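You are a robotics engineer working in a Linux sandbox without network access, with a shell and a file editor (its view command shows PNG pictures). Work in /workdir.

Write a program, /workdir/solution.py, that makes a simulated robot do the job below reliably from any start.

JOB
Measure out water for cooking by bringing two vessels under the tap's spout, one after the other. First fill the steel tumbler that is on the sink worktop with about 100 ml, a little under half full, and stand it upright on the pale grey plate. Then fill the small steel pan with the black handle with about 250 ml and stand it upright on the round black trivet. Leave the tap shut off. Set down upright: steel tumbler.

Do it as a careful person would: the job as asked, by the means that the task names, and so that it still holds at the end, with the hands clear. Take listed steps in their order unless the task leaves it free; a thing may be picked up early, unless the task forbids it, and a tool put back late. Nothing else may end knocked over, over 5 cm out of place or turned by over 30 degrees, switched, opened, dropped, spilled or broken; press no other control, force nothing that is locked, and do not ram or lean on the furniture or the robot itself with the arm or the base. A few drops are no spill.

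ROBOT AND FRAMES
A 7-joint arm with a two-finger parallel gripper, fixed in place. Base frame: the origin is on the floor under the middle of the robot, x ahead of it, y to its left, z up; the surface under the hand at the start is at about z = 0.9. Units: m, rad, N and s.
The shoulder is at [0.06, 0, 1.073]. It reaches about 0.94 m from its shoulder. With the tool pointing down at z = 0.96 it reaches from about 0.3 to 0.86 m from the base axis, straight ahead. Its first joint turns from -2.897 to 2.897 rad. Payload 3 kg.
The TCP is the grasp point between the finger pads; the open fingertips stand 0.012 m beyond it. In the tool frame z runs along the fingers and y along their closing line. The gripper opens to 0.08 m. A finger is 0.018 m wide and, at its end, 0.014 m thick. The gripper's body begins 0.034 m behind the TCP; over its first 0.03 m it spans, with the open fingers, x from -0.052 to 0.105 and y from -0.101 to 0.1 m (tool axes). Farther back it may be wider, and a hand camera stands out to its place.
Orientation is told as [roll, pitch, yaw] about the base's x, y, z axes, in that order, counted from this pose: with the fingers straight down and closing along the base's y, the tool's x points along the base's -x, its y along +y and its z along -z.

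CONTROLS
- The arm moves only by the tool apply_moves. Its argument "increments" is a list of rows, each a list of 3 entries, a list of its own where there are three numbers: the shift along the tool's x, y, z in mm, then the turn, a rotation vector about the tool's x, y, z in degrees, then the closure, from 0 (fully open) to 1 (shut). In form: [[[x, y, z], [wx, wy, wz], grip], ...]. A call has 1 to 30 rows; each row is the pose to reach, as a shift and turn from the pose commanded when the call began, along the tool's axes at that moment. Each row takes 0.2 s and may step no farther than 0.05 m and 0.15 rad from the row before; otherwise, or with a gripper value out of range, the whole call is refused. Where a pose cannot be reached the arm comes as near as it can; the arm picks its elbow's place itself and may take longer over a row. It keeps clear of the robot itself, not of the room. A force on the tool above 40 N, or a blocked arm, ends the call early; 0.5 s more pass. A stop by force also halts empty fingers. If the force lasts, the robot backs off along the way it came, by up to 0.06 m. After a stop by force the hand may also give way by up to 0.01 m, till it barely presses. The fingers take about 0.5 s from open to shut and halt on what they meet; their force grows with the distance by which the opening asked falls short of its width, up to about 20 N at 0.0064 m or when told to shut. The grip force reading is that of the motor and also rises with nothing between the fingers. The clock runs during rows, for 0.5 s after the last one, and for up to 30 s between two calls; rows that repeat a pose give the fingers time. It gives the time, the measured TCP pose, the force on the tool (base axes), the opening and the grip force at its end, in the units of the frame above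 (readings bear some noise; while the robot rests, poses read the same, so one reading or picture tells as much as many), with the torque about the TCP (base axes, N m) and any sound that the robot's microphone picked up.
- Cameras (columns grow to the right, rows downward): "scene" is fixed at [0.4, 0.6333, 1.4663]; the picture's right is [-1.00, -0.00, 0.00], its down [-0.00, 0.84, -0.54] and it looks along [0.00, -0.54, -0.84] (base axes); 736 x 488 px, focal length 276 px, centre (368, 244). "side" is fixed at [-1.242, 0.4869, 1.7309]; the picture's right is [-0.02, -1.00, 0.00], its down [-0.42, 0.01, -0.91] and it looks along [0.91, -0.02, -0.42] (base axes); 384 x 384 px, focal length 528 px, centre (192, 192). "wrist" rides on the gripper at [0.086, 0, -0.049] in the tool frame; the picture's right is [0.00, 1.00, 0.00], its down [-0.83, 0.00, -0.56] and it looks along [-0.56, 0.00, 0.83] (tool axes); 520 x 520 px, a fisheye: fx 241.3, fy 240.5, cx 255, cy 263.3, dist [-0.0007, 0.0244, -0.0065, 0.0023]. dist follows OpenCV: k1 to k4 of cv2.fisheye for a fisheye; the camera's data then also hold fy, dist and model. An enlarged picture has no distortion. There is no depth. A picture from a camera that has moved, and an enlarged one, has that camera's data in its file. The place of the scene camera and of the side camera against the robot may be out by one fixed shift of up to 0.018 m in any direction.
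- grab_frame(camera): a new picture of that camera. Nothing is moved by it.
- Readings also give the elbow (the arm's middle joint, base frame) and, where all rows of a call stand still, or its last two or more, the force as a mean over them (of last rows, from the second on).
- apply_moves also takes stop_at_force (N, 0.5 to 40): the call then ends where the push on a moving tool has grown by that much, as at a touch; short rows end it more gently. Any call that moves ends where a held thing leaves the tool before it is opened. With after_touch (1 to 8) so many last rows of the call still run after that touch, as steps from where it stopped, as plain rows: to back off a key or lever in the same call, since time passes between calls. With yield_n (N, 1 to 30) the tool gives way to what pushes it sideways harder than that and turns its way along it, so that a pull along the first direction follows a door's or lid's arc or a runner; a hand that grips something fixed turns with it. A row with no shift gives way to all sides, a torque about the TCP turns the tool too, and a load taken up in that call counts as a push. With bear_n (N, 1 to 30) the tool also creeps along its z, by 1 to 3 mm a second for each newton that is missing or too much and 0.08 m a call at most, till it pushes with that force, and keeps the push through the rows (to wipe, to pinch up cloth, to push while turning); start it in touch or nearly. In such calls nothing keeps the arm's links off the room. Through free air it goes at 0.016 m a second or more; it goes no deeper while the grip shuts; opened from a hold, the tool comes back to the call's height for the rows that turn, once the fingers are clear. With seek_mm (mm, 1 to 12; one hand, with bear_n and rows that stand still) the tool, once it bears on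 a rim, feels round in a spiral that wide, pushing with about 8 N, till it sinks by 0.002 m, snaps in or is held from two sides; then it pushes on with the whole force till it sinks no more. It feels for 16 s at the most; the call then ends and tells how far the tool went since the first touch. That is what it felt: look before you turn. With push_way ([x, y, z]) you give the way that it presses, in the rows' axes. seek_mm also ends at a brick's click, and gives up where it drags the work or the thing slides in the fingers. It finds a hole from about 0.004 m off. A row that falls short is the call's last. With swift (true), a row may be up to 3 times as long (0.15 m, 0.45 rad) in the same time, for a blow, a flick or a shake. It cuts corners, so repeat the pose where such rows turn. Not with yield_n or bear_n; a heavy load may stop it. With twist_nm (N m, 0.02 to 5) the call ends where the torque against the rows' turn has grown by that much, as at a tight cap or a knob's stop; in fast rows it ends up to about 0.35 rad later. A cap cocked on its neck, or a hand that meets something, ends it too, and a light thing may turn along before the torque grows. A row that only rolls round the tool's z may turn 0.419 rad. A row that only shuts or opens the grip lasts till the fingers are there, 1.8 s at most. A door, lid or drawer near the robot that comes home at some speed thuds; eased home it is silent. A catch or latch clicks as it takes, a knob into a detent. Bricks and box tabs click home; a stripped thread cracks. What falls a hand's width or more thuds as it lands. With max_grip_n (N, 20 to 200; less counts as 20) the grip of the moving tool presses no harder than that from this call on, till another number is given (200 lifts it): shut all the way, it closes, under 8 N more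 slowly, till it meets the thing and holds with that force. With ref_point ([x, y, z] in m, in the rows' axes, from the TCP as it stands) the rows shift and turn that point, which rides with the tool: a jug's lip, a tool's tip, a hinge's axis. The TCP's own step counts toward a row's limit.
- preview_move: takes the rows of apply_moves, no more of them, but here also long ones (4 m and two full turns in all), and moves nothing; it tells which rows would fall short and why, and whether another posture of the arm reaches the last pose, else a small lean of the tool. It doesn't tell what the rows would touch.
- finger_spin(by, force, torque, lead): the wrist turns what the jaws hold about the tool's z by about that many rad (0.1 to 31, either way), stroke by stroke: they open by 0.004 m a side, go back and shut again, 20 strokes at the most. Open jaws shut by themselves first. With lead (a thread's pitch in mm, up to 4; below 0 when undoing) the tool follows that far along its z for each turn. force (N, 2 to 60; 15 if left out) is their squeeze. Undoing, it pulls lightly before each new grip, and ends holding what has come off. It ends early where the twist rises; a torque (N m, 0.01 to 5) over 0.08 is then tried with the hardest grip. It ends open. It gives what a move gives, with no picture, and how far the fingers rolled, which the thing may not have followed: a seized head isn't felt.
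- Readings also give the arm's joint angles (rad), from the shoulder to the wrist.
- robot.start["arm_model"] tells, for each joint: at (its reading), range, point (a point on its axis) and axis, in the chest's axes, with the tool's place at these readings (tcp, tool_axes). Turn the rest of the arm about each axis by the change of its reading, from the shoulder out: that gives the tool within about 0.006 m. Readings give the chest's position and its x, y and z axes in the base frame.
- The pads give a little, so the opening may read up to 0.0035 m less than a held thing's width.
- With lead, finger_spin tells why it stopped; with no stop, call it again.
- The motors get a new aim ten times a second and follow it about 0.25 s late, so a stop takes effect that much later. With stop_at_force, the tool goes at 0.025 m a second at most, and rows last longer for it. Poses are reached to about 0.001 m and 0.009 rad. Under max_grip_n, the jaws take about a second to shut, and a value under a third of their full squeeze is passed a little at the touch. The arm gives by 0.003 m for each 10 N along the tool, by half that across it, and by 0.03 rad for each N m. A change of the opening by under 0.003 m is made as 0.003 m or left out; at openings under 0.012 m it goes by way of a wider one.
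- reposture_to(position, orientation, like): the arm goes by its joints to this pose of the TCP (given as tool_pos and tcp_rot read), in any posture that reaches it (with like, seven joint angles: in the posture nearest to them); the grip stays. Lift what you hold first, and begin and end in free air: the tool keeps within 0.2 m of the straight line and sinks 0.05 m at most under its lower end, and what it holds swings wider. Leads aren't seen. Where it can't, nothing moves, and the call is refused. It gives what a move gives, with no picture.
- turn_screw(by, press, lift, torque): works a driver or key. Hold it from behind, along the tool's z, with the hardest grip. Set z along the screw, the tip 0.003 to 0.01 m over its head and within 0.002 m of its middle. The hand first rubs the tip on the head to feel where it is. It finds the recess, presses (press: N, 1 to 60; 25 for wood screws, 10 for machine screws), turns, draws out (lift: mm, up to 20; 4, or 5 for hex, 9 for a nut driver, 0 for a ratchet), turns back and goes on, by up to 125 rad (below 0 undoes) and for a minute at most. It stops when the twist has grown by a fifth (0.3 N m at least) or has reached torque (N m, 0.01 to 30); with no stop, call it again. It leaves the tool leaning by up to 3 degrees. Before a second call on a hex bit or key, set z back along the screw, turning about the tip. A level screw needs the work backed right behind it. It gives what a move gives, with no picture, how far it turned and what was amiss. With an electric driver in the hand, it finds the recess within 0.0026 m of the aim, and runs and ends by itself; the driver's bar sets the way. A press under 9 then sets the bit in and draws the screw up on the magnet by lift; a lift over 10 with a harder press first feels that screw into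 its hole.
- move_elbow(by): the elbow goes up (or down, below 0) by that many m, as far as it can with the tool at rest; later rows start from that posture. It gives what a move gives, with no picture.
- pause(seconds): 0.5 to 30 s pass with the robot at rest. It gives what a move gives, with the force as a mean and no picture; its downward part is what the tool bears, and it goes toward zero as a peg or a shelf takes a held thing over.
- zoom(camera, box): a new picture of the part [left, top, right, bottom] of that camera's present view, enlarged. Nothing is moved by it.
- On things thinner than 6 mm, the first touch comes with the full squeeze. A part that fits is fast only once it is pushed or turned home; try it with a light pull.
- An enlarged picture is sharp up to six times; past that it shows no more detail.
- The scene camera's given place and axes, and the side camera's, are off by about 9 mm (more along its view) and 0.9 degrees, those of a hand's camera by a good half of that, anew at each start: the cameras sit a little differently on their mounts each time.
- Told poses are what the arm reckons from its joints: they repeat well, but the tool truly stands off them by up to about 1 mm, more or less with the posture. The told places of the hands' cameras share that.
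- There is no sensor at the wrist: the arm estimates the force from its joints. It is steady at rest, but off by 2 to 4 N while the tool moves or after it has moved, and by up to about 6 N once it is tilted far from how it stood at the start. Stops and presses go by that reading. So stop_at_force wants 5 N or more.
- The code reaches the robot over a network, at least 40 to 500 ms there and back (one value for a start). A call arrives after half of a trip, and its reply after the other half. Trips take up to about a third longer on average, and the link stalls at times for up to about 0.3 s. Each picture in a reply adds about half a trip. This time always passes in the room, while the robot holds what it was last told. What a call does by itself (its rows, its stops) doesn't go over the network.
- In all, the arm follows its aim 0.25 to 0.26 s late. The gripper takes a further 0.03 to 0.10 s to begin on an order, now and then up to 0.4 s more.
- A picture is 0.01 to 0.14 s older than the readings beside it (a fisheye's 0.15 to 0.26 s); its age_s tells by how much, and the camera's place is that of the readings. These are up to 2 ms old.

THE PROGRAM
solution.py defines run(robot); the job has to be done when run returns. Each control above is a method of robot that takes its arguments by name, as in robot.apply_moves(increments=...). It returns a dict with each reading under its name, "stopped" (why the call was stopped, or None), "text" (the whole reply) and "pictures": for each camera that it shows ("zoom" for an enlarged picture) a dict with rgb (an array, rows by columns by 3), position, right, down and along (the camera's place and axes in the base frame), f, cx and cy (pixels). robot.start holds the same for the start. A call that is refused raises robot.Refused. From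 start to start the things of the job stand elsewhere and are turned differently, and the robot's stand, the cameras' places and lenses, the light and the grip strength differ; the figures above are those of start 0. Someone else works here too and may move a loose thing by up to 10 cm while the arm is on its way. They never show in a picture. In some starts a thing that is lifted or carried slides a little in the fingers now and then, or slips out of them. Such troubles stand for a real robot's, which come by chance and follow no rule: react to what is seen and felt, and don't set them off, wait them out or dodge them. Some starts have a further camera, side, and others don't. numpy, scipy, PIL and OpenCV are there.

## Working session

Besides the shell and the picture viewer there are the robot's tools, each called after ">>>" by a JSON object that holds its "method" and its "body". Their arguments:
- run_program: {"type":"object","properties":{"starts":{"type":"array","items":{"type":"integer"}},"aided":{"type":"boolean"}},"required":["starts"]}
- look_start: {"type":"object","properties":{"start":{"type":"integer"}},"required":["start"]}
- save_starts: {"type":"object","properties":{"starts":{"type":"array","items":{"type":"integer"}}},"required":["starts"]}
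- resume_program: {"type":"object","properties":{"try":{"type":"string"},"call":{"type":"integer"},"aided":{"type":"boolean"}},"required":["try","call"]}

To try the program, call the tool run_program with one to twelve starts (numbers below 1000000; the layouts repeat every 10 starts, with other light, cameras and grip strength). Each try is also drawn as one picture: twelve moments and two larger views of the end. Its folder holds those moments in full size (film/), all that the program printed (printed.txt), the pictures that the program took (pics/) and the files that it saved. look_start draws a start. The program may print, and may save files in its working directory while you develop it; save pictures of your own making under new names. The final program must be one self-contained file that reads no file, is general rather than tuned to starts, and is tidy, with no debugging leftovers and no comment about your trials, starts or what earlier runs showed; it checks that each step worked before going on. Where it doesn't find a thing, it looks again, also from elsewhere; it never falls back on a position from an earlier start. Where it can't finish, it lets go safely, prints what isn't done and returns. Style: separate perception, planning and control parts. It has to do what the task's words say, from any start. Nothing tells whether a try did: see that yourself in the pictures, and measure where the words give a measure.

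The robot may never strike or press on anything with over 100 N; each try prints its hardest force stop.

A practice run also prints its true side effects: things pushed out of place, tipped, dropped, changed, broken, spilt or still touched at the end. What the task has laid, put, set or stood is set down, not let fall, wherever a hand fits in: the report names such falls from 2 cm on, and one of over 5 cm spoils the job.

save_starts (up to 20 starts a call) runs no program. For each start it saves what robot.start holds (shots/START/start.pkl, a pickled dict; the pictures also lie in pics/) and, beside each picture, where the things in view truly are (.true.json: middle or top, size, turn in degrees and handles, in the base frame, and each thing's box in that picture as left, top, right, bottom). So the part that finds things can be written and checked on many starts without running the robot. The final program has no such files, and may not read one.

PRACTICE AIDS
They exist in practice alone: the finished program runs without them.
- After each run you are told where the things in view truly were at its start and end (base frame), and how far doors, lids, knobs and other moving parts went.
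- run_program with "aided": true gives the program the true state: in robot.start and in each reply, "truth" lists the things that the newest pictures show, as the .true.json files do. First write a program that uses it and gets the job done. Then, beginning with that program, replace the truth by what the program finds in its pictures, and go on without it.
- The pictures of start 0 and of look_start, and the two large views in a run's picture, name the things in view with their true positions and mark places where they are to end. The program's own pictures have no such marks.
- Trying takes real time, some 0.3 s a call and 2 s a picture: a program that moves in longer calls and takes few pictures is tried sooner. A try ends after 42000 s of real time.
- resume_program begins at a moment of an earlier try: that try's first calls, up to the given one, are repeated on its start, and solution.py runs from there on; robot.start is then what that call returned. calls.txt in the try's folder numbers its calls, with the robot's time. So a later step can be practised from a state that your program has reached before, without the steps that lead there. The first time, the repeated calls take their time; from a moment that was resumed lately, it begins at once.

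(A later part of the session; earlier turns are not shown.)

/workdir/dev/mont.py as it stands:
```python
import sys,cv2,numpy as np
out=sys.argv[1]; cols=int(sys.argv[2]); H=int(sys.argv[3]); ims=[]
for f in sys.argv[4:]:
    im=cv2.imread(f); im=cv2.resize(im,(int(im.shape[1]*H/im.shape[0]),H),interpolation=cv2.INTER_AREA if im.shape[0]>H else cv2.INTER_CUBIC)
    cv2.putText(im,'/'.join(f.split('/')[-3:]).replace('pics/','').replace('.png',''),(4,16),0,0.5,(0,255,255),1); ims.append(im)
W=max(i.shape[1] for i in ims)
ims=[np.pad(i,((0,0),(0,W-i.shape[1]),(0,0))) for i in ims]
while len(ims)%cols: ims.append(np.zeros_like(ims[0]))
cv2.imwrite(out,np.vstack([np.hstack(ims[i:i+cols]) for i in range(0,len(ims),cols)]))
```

```bash
cd /workdir; cat dev/e3.py; grep TRUE runs/005_start1/printed.txt | cut -c1-200; python3 dev/mont.py v/m.png 5 400 $(ls runs/005_start1/pics/*.png | grep -v 000_)
```

```text
def run(robot):
    a=Arm(robot); st=robot.start; c=st['pictures']['side']
    T=np.array([0.646,0.099,0.975]); hd=np.radians(10); d=np.array([np.cos(hd),np.sin(hd),0]); up=np.array([0,0,1.])
    R=toolR(hd,np.radians(25))
    a.move([0.42,0.05,1.2],toolR(0,0.2),g=0)
    a.move(T-0.028*d+0.08*up,R)
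    a.move(T-0.028*d,v=0.05,stop_at_force=8)
    o=a.save('s0',zoom_at(robot,c,'side',T+0.03*up,50)); short(o,'steel tumbler')
    a.move(T-0.003*d,v=0.03,stop_at_force=8)
    o=a.save('s1',zoom_at(robot,c,'side',T+0.03*up,50)); short(o,'steel tumbler')
    o=a.save('w1',robot.grab_frame(camera='wrist'))
    a.move(g=1.0,tag='grip'); a.note('pause',robot.pause(seconds=0.5))
    o=a.save('s2',zoom_at(robot,c,'side',T+0.03*up,50)); short(o,'steel tumbler')
    o=a.save('w2',robot.grab_frame(camera='wrist'))
    a.move(a.p+0.05*up,v=0.05); a.note('pause',robot.pause(seconds=0.5))
    o=a.save('s3',zoom_at(robot,c,'side',T+0.06*up,50)); short(o,'steel tumbler')
    a.move(R=toolR(hd,np.radians(50))); a.note('pause',robot.pause(seconds=0.5))
    o=a.save('s4',zoom_at(robot,c,'side',T+0.06*up,50)); short(o,'steel tumbler')
    a.move(R=R)
    a.move(a.p-0.055*up,v=0.05,stop_at_force=6)
    a.move(g=0); a.move(T-0.028*d,v=0.03); a.move(T-0.028*d+0.12*up)
    o=a.save('s5',zoom_at(robot,c,'side',T+0.03*up,50)); short(o,'steel tumbler')
    # pan
    C=np.array([0.498,0.14,0.9]); G=C+np.array([-0.10,0,0.063]); R=toolR(0,0)
    a.move(G+0.13*up,R,g=0.3)
    o=a.save('w3',robot.grab_frame(camera='wrist'))
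    a.move(G,v=0.05,stop_at_force=8)
    a.move(g=1.0,tag='grip'); a.note('pause',robot.pause(seconds=0.5))
    o=a.save('s6',zoom_at(robot,c,'side',G+0.03*up,80)); short(o,'milk pan')
    a.move(a.p+0.04*up,v=0.05); a.note('pause',robot.pause(seconds=1))
    o=a.save('s7',zoom_at(robot,c,'side',G+0.03*up,80)); short(o,'milk pan')
    o=a.save('w4',robot.grab_frame(camera='wrist'))
    a.note('pause',robot.pause(seconds=10))
    o=a.save('s8',zoom_at(robot,c,'side',G+0.03*up,80)); short(o,'milk pan')
    a.move(a.p-0.04*up,v=0.05,stop_at_force=8)
    a.move(g=0.3); a.move(a.p+0.12*up)
   TRUE {'name': 'steel tumbler', 'centre': [0.646, 0.099, 0.947], 'size': [0.078, 0.076, 0.094], 'yaw': -148.0, 'tilt': 0, 'foot_top_z': [0.9, 0.994]}
   TRUE {'name': 'steel tumbler', 'centre': [0.646, 0.099, 0.947], 'size': [0.078, 0.076, 0.094], 'yaw': -148.0, 'tilt': 0, 'foot_top_z': [0.9, 0.994]}
   TRUE {'name': 'steel tumbler', 'centre': [0.646, 0.1, 0.947], 'size': [0.078, 0.076, 0.094], 'yaw': -148.0, 'tilt': 0, 'foot_top_z': [0.9, 0.994]}
   TRUE {'name': 'steel tumbler', 'centre': [0.645, 0.1, 0.997], 'size': [0.078, 0.076, 0.094], 'yaw': -148.0, 'tilt': 0, 'foot_top_z': [0.95, 1.044]}
   TRUE {'name': 'steel tumbler', 'centre': [0.657, 0.102, 1.001], 'size': [0.078, 0.076, 0.094], 'yaw': -146.0, 'tilt': 25, 'foot_top_z': [0.937, 1.065]}
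   TRUE {'name': 'steel tumbler', 'centre': [0.646, 0.099, 0.947], 'size': [0.078, 0.076, 0.094], 'yaw': -148.0, 'tilt': 0, 'foot_top_z': [0.9, 0.994]}
   TRUE {'name': 'milk pan', 'centre': [0.425, 0.144, 0.949], 'size': [0.288, 0.145, 0.098], 'yaw': 180.0, 'tilt': 0, 'foot_top_z': [0.9, 0.998], 'handles': [[0.34, 0.14, 0.976]]}
   TRUE {'name': 'milk pan', 'centre': [0.424, 0.143, 0.985], 'size': [0.288, 0.145, 0.098], 'yaw': 180.0, 'tilt': 10, 'foot_top_z': [0.912, 1.058], 'handles': [[0.344, 0.14, 1.026]]}
   TRUE {'name': 'milk pan', 'centre': [0.424, 0.143, 0.985], 'size': [0.288, 0.145, 0.098], 'yaw': 180.0, 'tilt': 10, 'foot_top_z': [0.912, 1.058], 'handles': [[0.344, 0.14, 1.026]]}
```

View /workdir/v/m.png

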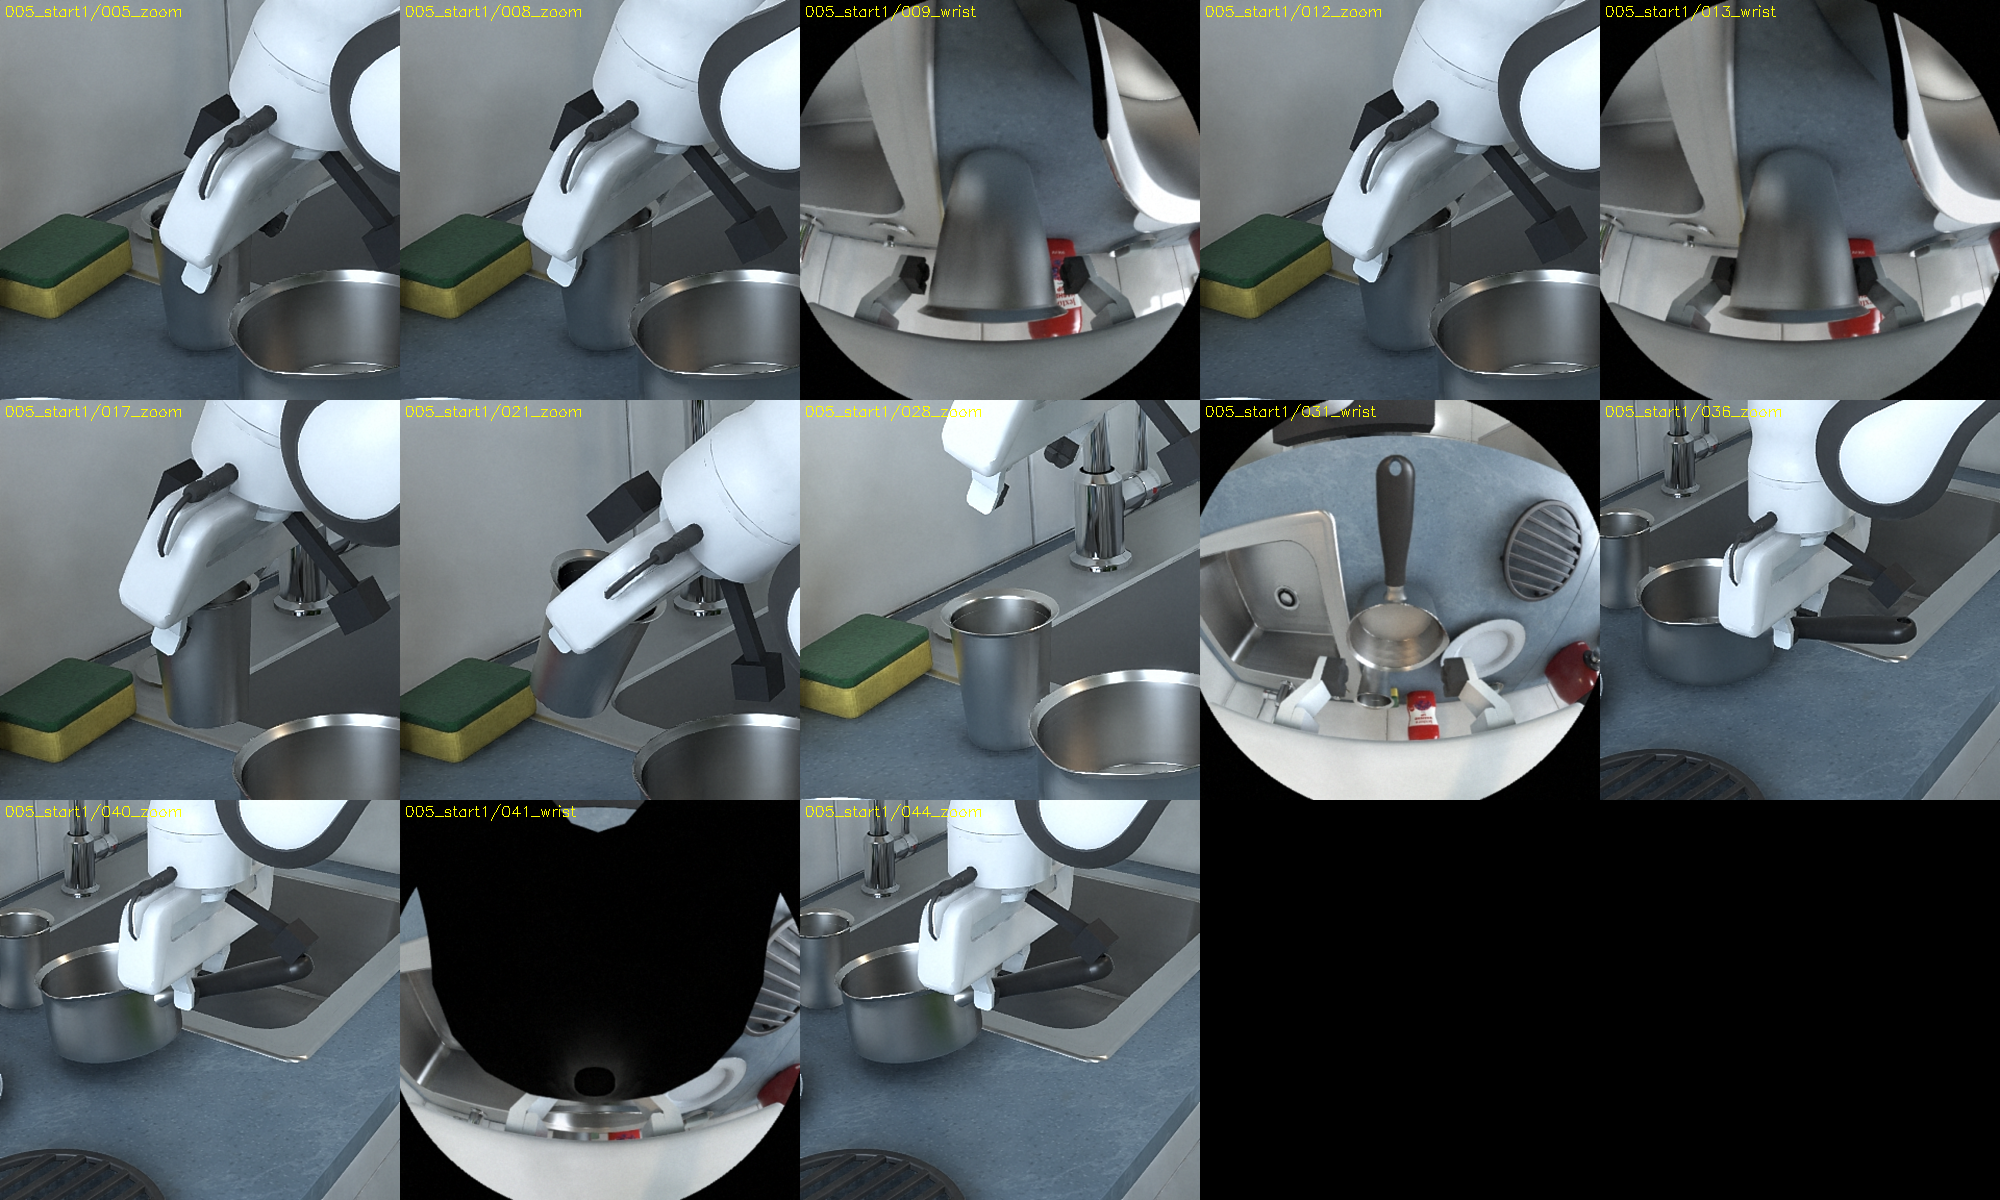

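```bash
cd /workdir; cat dev/e2.py; grep TRUE runs/004_start1/printed.txt | cut -c1-200; python3 dev/mont.py v/m.png 6 340 $(ls runs/004_start1/pics/*.png | grep -v 000_) $(ls runs/006_start1/pics/*.png | grep -v 000_)
```

```text
def tr(o,name):
    for t in o.get('truth') or []:
        if t['name']==name: return t
def run(robot):
    a=Arm(robot); st=robot.start; K=Kin(st)
    R=toolR(np.radians(20),np.radians(58))
    piv=np.array([0.788,-0.254,0.952]); L=0.086
    h=lambda d: piv+L*np.array([-np.sin(np.radians(d)),0,np.cos(np.radians(d))])
    a.move([0.45,-0.32,1.2],toolR(np.radians(20),np.radians(30)),g=0.5)
    a.move(h(0)-0.07*R[:,2],R)
    o=a.save('w0',robot.grab_frame(camera='wrist'))
    a.move(h(0),R,v=0.05,stop_at_force=10)
    o=a.save('w1',robot.grab_frame(camera='wrist'))
    a.move(g=1.0,tag='grip'); a.note('pause',robot.pause(seconds=0.5))
    c=st['pictures']['side']
    for d in (2,4,6,8,12,20,0):
        a.move(h(d),v=0.02,tag=f'lever {d}'); o=robot.pause(seconds=0.5); a.note('pause',o); print(o['text'].split('\n')[-1])
        o=a.save(f's{d}',zoom_at(robot,c,'side',[0.65,-0.19,1.0],70)); print(tr(o,'tap lever'),tr(o,'tap spout'),[t['name'] for t in o.get('truth',[])])
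        if d in (6,20): a.save(f'w{d}',robot.grab_frame(camera='wrist'))
    a.move(h(-2),v=0.02,tag='shut')
    o=a.save(f'send',zoom_at(robot,c,'side',[0.65,-0.19,1.0],70)); print(tr(o,'tap lever'))
    a.move(g=0.5); a.move(a.p-0.07*R[:,2])
```

View /workdir/v/m.png

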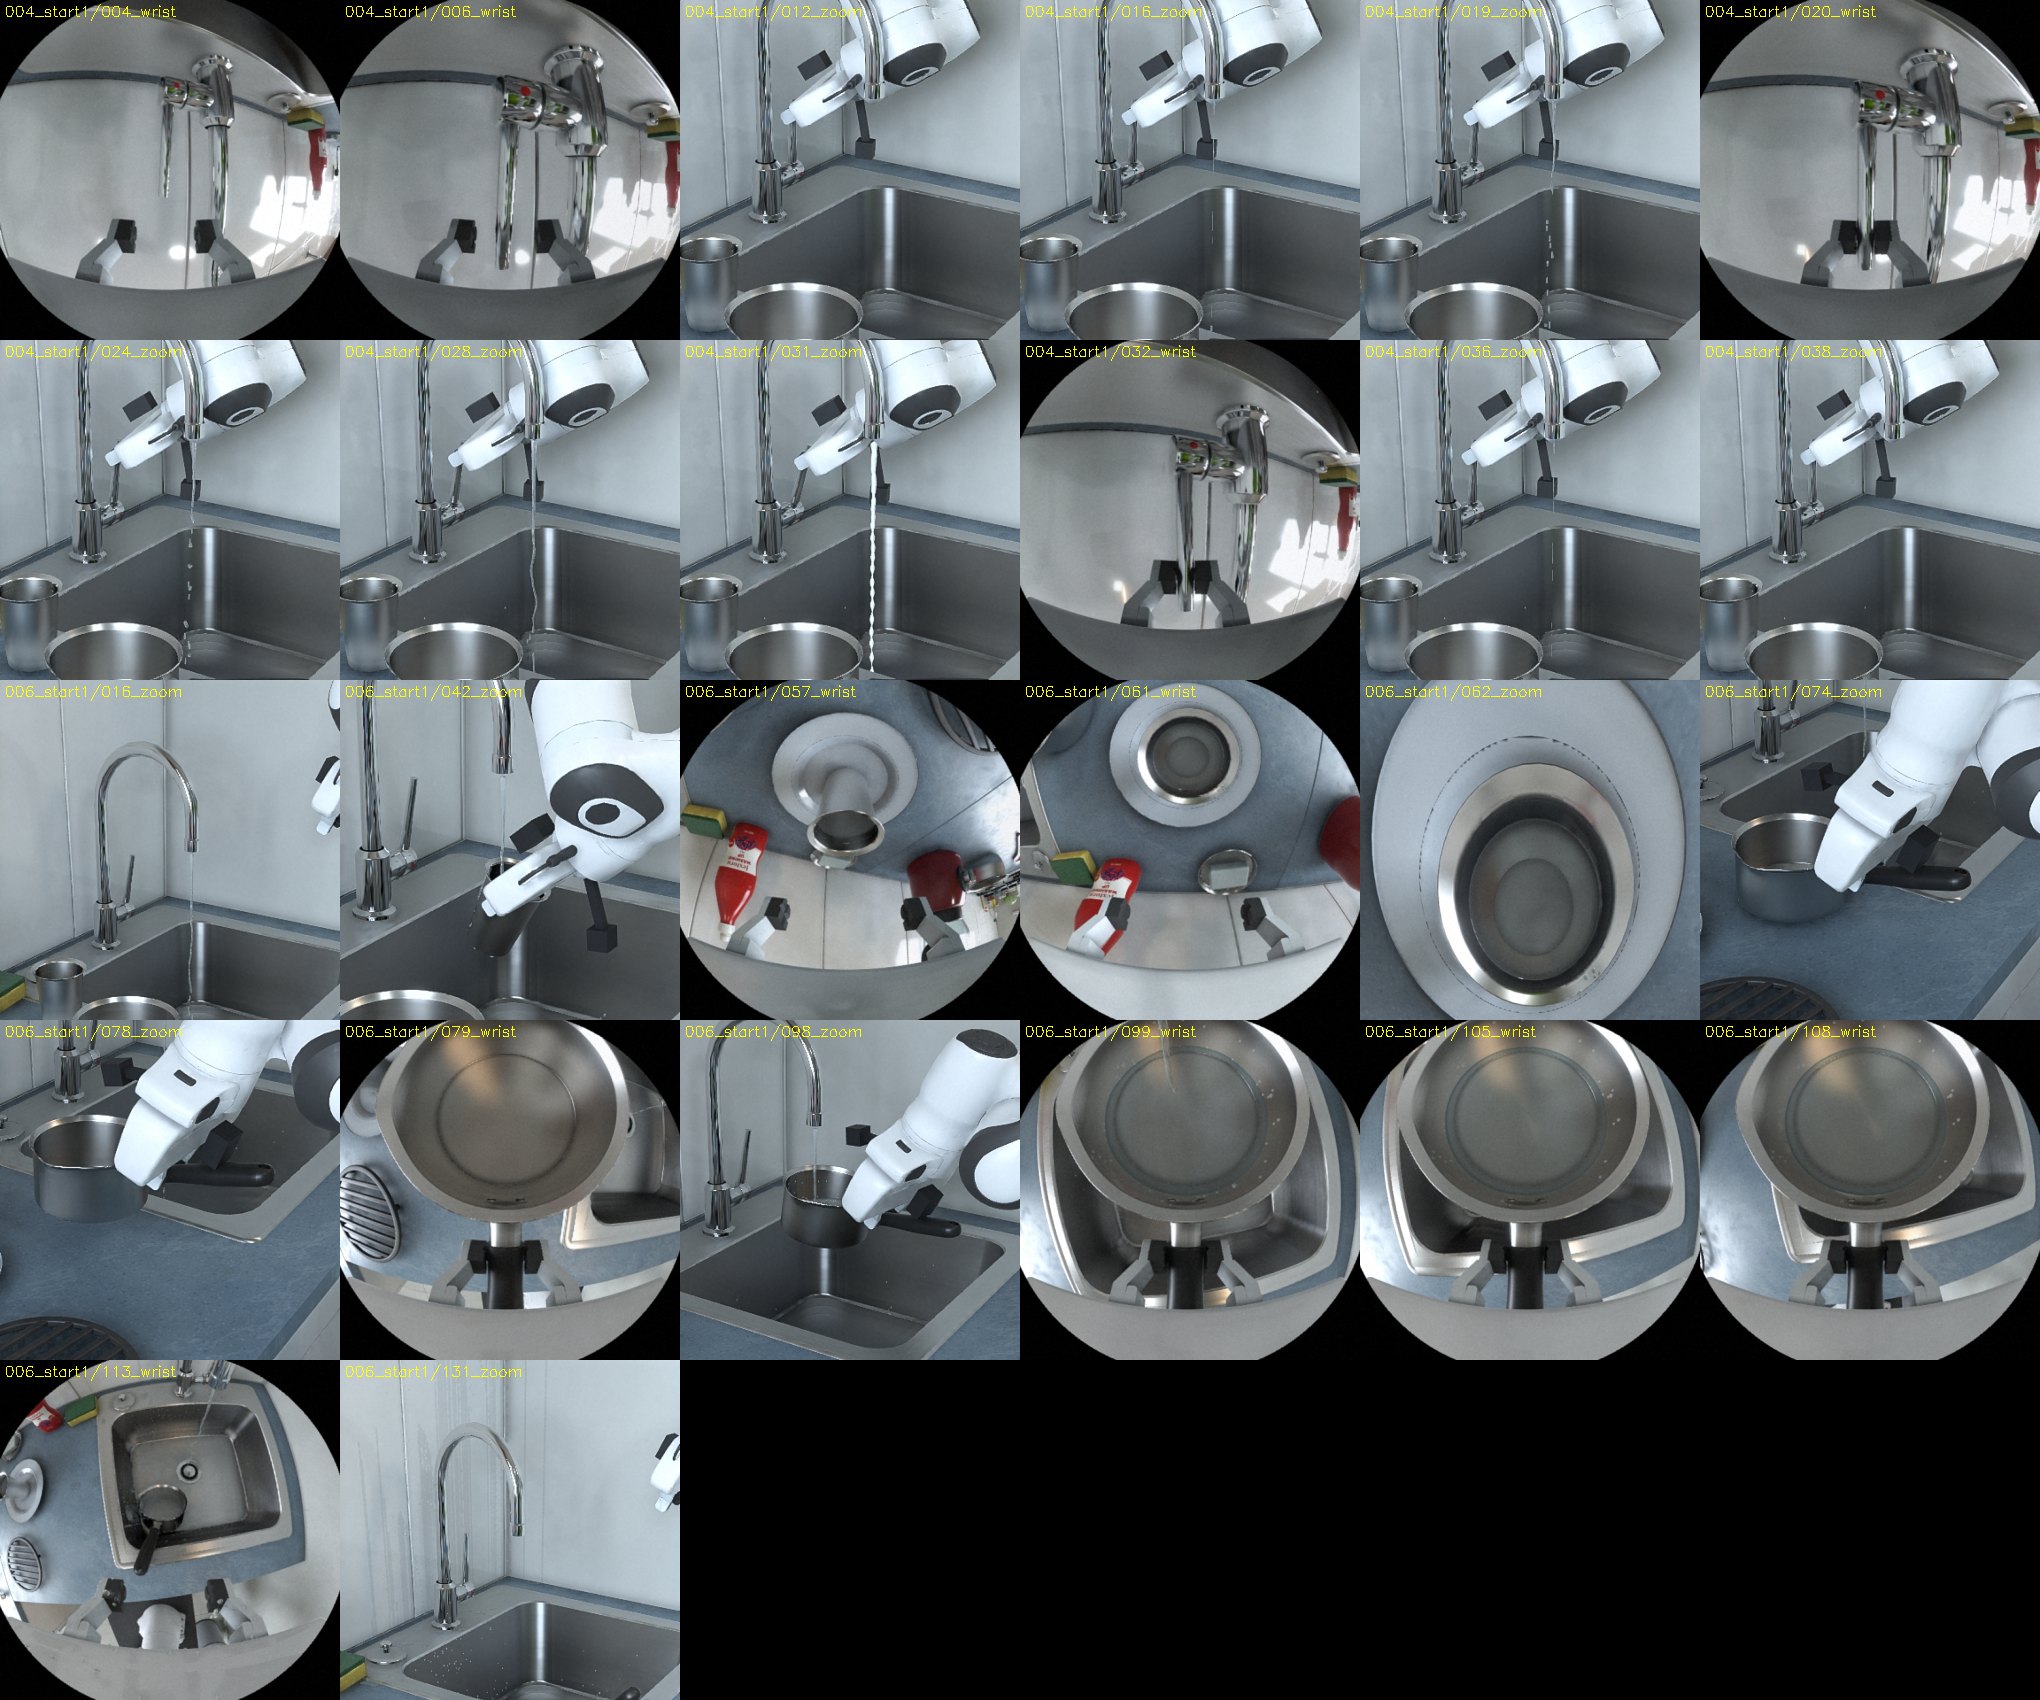

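```bash
cd /workdir; cut -c1-175 runs/004_start1/printed.txt | sed -e "s/'moves.*'now'/now/" ; tail -14 runs/006_start1/printed.txt | cut -c1-200; grep -o "'now': [-0-9.]*" runs/004_start1/printed.txt | tr '\n' ' '
```

```text
move t 1.9 p [0.45, -0.3202, 1.1999] r [0.003, -0.527, 0.349] F [-0.9, 3.4, -1.0] T [-0.55, -0.41, 0.01] w 0.0401 0.0 q [-0.394, -0.339, -0.389, 2.175, 0.396, 1.08, -1.281] st
move t 5.0 p [0.7326, -0.2738, 1.0757] r [0.007, -1.013, 0.344] F [-0.7, 4.1, -3.1] T [-0.33, -0.51, -0.3] w 0.0401 0.1 q [-0.23, 0.351, -0.283, 1.803, 1.44, 0.761, -1.833] st
move t 9.3 p [0.788, -0.2531, 1.0387] r [0.009, -1.011, 0.342] F [-1.7, 5.0, -2.7] T [-0.4, -0.5, -0.3] w 0.0401 0.1 q [-0.209, 0.517, -0.237, 1.646, 1.492, 0.709, -1.824] sto
grip t 11.2 p [0.7877, -0.2542, 1.0381] r [0.032, -1.011, 0.321] F [-0.8, 2.8, -2.1] T [0.05, -0.33, -0.43] w 0.012 29.9 q [-0.213, 0.518, -0.237, 1.644, 1.491, 0.716, -1.813]
pause t 12.6 p [0.7876, -0.2542, 1.0381] r [0.037, -1.012, 0.316] F [-1.7, 2.7, -2.1] T [0.22, -0.16, -0.37] w 0.012 30.5 q [-0.215, 0.518, -0.237, 1.644, 1.492, 0.717, -1.812
lever 2 t 13.7 p [0.7865, -0.2543, 1.038] r [0.033, -1.019, 0.318] F [4.0, 1.9, -1.9] T [0.14, -0.51, -0.55] w 0.012 30.0 q [-0.216, 0.515, -0.234, 1.651, 1.506, 0.714, -1.826
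pause t 15.1 p [0.7864, -0.2543, 1.038] r [0.033, -1.019, 0.316] F [3.7, 1.9, -2.1] T [0.17, -0.48, -0.53] w 0.012 29.6 q [-0.216, 0.515, -0.234, 1.651, 1.506, 0.714, -1.826] 
chest axes: [[1.0, 0.0, -0.0002], [0.0, 1.0, 0.0001], [0.0002, -0.0001, 1.0]]
{'name': 'tap lever', 'centre': [0.788, -0.248, 0.972], 'handles': [[0.787, -0.254, 1.037]], now
lever 4 t 16.9 p [0.7842, -0.2544, 1.0381] r [0.035, -1.021, 0.316] F [6.9, 1.9, -3.0] T [0.16, -0.57, -0.5] w 0.0118 29.8 q [-0.218, 0.508, -0.234, 1.662, 1.511, 0.716, -1.83
pause t 18.2 p [0.7841, -0.2544, 1.0381] r [0.035, -1.021, 0.316] F [6.3, 2.1, -2.8] T [0.18, -0.58, -0.51] w 0.0118 29.8 q [-0.218, 0.508, -0.234, 1.662, 1.511, 0.716, -1.833
chest axes: [[1.0, 0.0, -0.0002], [0.0, 1.0, 0.0001], [0.0002, -0.0001, 1.0]]
{'name': 'tap lever', 'centre': [0.787, -0.248, 0.972], 'handles': [[0.784, -0.254, 1.037]], now
lever 6 t 19.9 p [0.7808, -0.2545, 1.0379] r [0.031, -1.021, 0.318] F [7.7, 1.0, -2.9] T [0.13, -0.6, -0.43] w 0.0118 30.3 q [-0.22, 0.499, -0.234, 1.674, 1.515, 0.714, -1.841
pause t 21.4 p [0.7806, -0.2545, 1.0379] r [0.03, -1.021, 0.319] F [7.3, 1.2, -2.9] T [0.16, -0.57, -0.4] w 0.0115 30.0 q [-0.218, 0.499, -0.234, 1.674, 1.515, 0.714, -1.843] 
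chest axes: [[1.0, 0.0, -0.0002], [0.0, 1.0, 0.0002], [0.0002, -0.0002, 1.0]]
{'name': 'tap lever', 'centre': [0.786, -0.248, 0.972], 'handles': [[0.781, -0.254, 1.037]], now
lever 8 t 23.6 p [0.7779, -0.2543, 1.0376] r [0.026, -1.021, 0.321] F [8.2, 1.2, -2.6] T [0.15, -0.35, -0.43] w 0.0115 29.7 q [-0.22, 0.492, -0.234, 1.684, 1.517, 0.712, -1.84
pause t 25.0 p [0.7778, -0.2543, 1.0376] r [0.026, -1.021, 0.323] F [7.6, 1.2, -2.6] T [0.15, -0.36, -0.42] w 0.0115 29.8 q [-0.22, 0.492, -0.234, 1.686, 1.517, 0.712, -1.85] 
chest axes: [[1.0, 0.0, -0.0002], [0.0, 1.0, 0.0002], [0.0002, -0.0002, 1.0]]
{'name': 'tap lever', 'centre': [0.786, -0.248, 0.972], 'handles': [[0.778, -0.254, 1.037]], now
lever 12 t 26.9 p [0.7731, -0.2544, 1.037] r [0.0, -1.021, 0.347] F [9.5, 0.8, -0.2] T [-0.38, -0.47, -0.38] w 0.0115 30.2 q [-0.22, 0.478, -0.232, 1.705, 1.525, 0.707, -1.876
pause t 28.4 p [0.773, -0.2544, 1.037] r [0.0, -1.021, 0.349] F [9.1, 0.9, -0.3] T [-0.4, -0.48, -0.39] w 0.0115 30.0 q [-0.22, 0.478, -0.232, 1.705, 1.525, 0.707, -1.876] sto
chest axes: [[1.0, 0.0, -0.0002], [0.0, 1.0, 0.0001], [0.0002, -0.0001, 1.0]]
{'name': 'tap lever', 'centre': [0.785, -0.248, 0.972], 'handles': [[0.774, -0.254, 1.036]], now
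lever 20 t 30.4 p [0.7629, -0.2548, 1.0344] r [-0.047, -1.026, 0.386] F [13.5, 0.4, 0.0] T [-0.94, -0.91, -0.47] w 0.0118 29.9 q [-0.222, 0.452, -0.229, 1.749, 1.553, 0.693, -
pause t 31.9 p [0.7628, -0.2548, 1.0344] r [-0.047, -1.026, 0.386] F [12.9, 0.5, 0.2] T [-0.92, -0.91, -0.48] w 0.0118 29.4 q [-0.222, 0.452, -0.229, 1.749, 1.553, 0.693, -1.9
chest axes: [[1.0, 0.0, -0.0003], [0.0, 1.0, 0.0001], [0.0003, -0.0001, 1.0]]
{'name': 'tap lever', 'centre': [0.782, -0.248, 0.971], 'handles': [[0.764, -0.254, 1.034]], now
lever 0 t 35.5 p [0.784, -0.2543, 1.0378] r [0.038, -1.002, 0.323] F [-14.1, 6.3, -0.1] T [0.06, 0.08, -0.25] w 0.0118 30.3 q [-0.218, 0.513, -0.237, 1.653, 1.473, 0.723, -1.8
pause t 36.9 p [0.7841, -0.2543, 1.0378] r [0.037, -1.002, 0.323] F [-13.8, 5.8, 0.2] T [0.04, 0.08, -0.25] w 0.0118 30.5 q [-0.218, 0.513, -0.236, 1.651, 1.475, 0.721, -1.805
chest axes: [[1.0, 0.0, 0.0004], [0.0, 1.0, 0.0], [-0.0004, 0.0, 1.0]]
{'name': 'tap lever', 'centre': [0.787, -0.248, 0.972], 'handles': [[0.784, -0.254, 1.037]], now
shut t 38.6 p [0.7866, -0.2543, 1.038] r [0.037, -1.004, 0.321] F [-14.7, 6.2, -0.1] T [0.11, 0.08, -0.17] w 0.012 29.6 q [-0.216, 0.518, -0.236, 1.642, 1.473, 0.719, -1.799] 
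{'name': 'tap lever', 'centre': [0.788, -0.248, 0.972], 'handles': [[0.786, -0.254, 1.037]], now
move t 41.0 p [0.7866, -0.2542, 1.038] r [0.043, -1.004, 0.318] F [-1.5, 5.9, -2.7] T [-0.26, -0.48, -0.44] w 0.0396 0.1 q [-0.218, 0.518, -0.236, 1.644, 1.475, 0.723, -1.799]
move t 42.5 p [0.735, -0.2733, 1.0754] r [0.005, -1.016, 0.347] F [-1.0, 5.8, -2.2] T [-0.53, -0.49, -0.37] w 0.0396 0.0 q [-0.244, 0.356, -0.264, 1.796, 1.44, 0.757, -1.836] 
move t 161.5 p [0.0841, -0.4051, 1.2276] r [-0.091, -0.201, -0.115] F [0.9, 6.2, -0.9] T [-0.59, -0.2, 0.13] w 0.0557 0.1 q [-0.483, -0.874, -0.749, 2.227, -0.442, 1.433, -0.934] stop stopped in row 7
move t 165.6 p [0.522, -0.3584, 1.1243] r [0.019, -0.794, 0.157] F [-1.7, 3.8, -2.4] T [-0.4, -0.48, -0.2] w 0.0396 0.0 q [0.663, -0.536, -1.323, 2.269, 0.209, 0.506, -1.084] stop None
move t 167.7 p [0.662, -0.3286, 1.0853] r [-0.101, -1.152, 0.475] F [-0.6, 6.7, -3.0] T [-0.48, -0.53, -0.67] w 0.0396 0.0 q [1.299, -0.967, -1.679, 2.051, 0.204, 0.269, -1.41] stop None
move t 169.4 p [0.7354, -0.2694, 1.0647] r [-0.103, -1.152, 0.473] F [-1.6, 5.3, -3.2] T [-0.2, -0.62, -0.5] w 0.0396 0.1 q [1.576, -0.981, -1.785, 1.955, 0.201, 0.131, -1.365] stop None
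move t 171.5 p [0.7789, -0.2531, 1.0436] r [-0.103, -1.152, 0.475] F [-2.0, 5.6, -3.5] T [-0.33, -0.71, -0.51] w 0.0396 0.2 q [1.744, -1.028, -1.871, 1.831, 0.183, 0.106, -1.353] stop None
grip t 172.8 p [0.7788, -0.2531, 1.0439] r [-0.094, -1.152, 0.466] F [-1.7, 5.4, -3.4] T [-0.17, -0.64, -0.47] w 0.0118 29.9 q [1.744, -1.026, -1.871, 1.831, 0.183, 0.108, -1.351] stop None
lever t 175.5 p [0.7914, -0.2532, 1.0448] r [0.063, -0.995, 0.325] F [-8.0, 5.2, -2.8] T [-0.13, -0.34, -0.43] w 0.0115 29.6 q [1.88, -0.862, -2.044, 1.721, 0.204, 0.279, -1.159] stop None
move t 177.2 p [0.7914, -0.2532, 1.0448] r [0.068, -0.993, 0.318] F [-2.0, 4.9, -2.8] T [-0.39, -0.47, -0.44] w 0.0406 0.0 q [1.878, -0.862, -2.042, 1.721, 0.204, 0.283, -1.157] stop None
move t 178.6 p [0.7542, -0.2692, 1.0727] r [0.045, -0.993, 0.344] F [-0.8, 5.5, -2.3] T [-0.54, -0.49, -0.29] w 0.0406 0.1 q [1.717, -0.798, -1.943, 1.824, 0.218, 0.314, -1.176] stop None
move t 180.4 p [0.6622, -0.329, 1.0847] r [0.047, -0.993, 0.342] F [-0.8, 4.5, -2.3] T [-0.44, -0.47, -0.34] w 0.0406 0.0 q [1.354, -0.766, -1.768, 1.988, 0.26, 0.417, -1.293] stop None
move t 182.5 p [0.5214, -0.3587, 1.1234] r [0.022, -0.796, 0.155] F [-1.4, 4.7, -1.4] T [-0.46, -0.49, -0.33] w 0.0406 0.0 q [0.653, -0.515, -1.314, 2.269, 0.257, 0.511, -1.119] stop None
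move t 184.5 p [0.4208, -0.2991, 1.1538] r [0.012, -0.445, -0.012] F [-1.3, 3.3, -1.8] T [-0.58, -0.37, -0.15] w 0.0406 0.2 q [-0.026, -0.593, -0.668, 2.436, -0.105, 0.836, -0.604] stop None
   TRUE {'name': 'tap lever', 'centre': [0.788, -0.248, 0.972], 'handles': [[0.786, -0.254, 1.037]], 'now': 1.1}
   TRUE {'name': 'tap spout', 'centre': [0.713, -0.169, 1.172], 'handles': [[0.604, -0.141, 1.136]], 'now': -14.4}
'now': 1.0 'now': -6.5 'now': 2.5 'now': -6.5 'now': 4.6 'now': -6.5 'now': 6.4 'now': -6.5 'now': 9.8 'now': -6.5 'now': 16.7 'now': -6.5 'now': 2.6 'now': -6.5 'now': 1.1 
```

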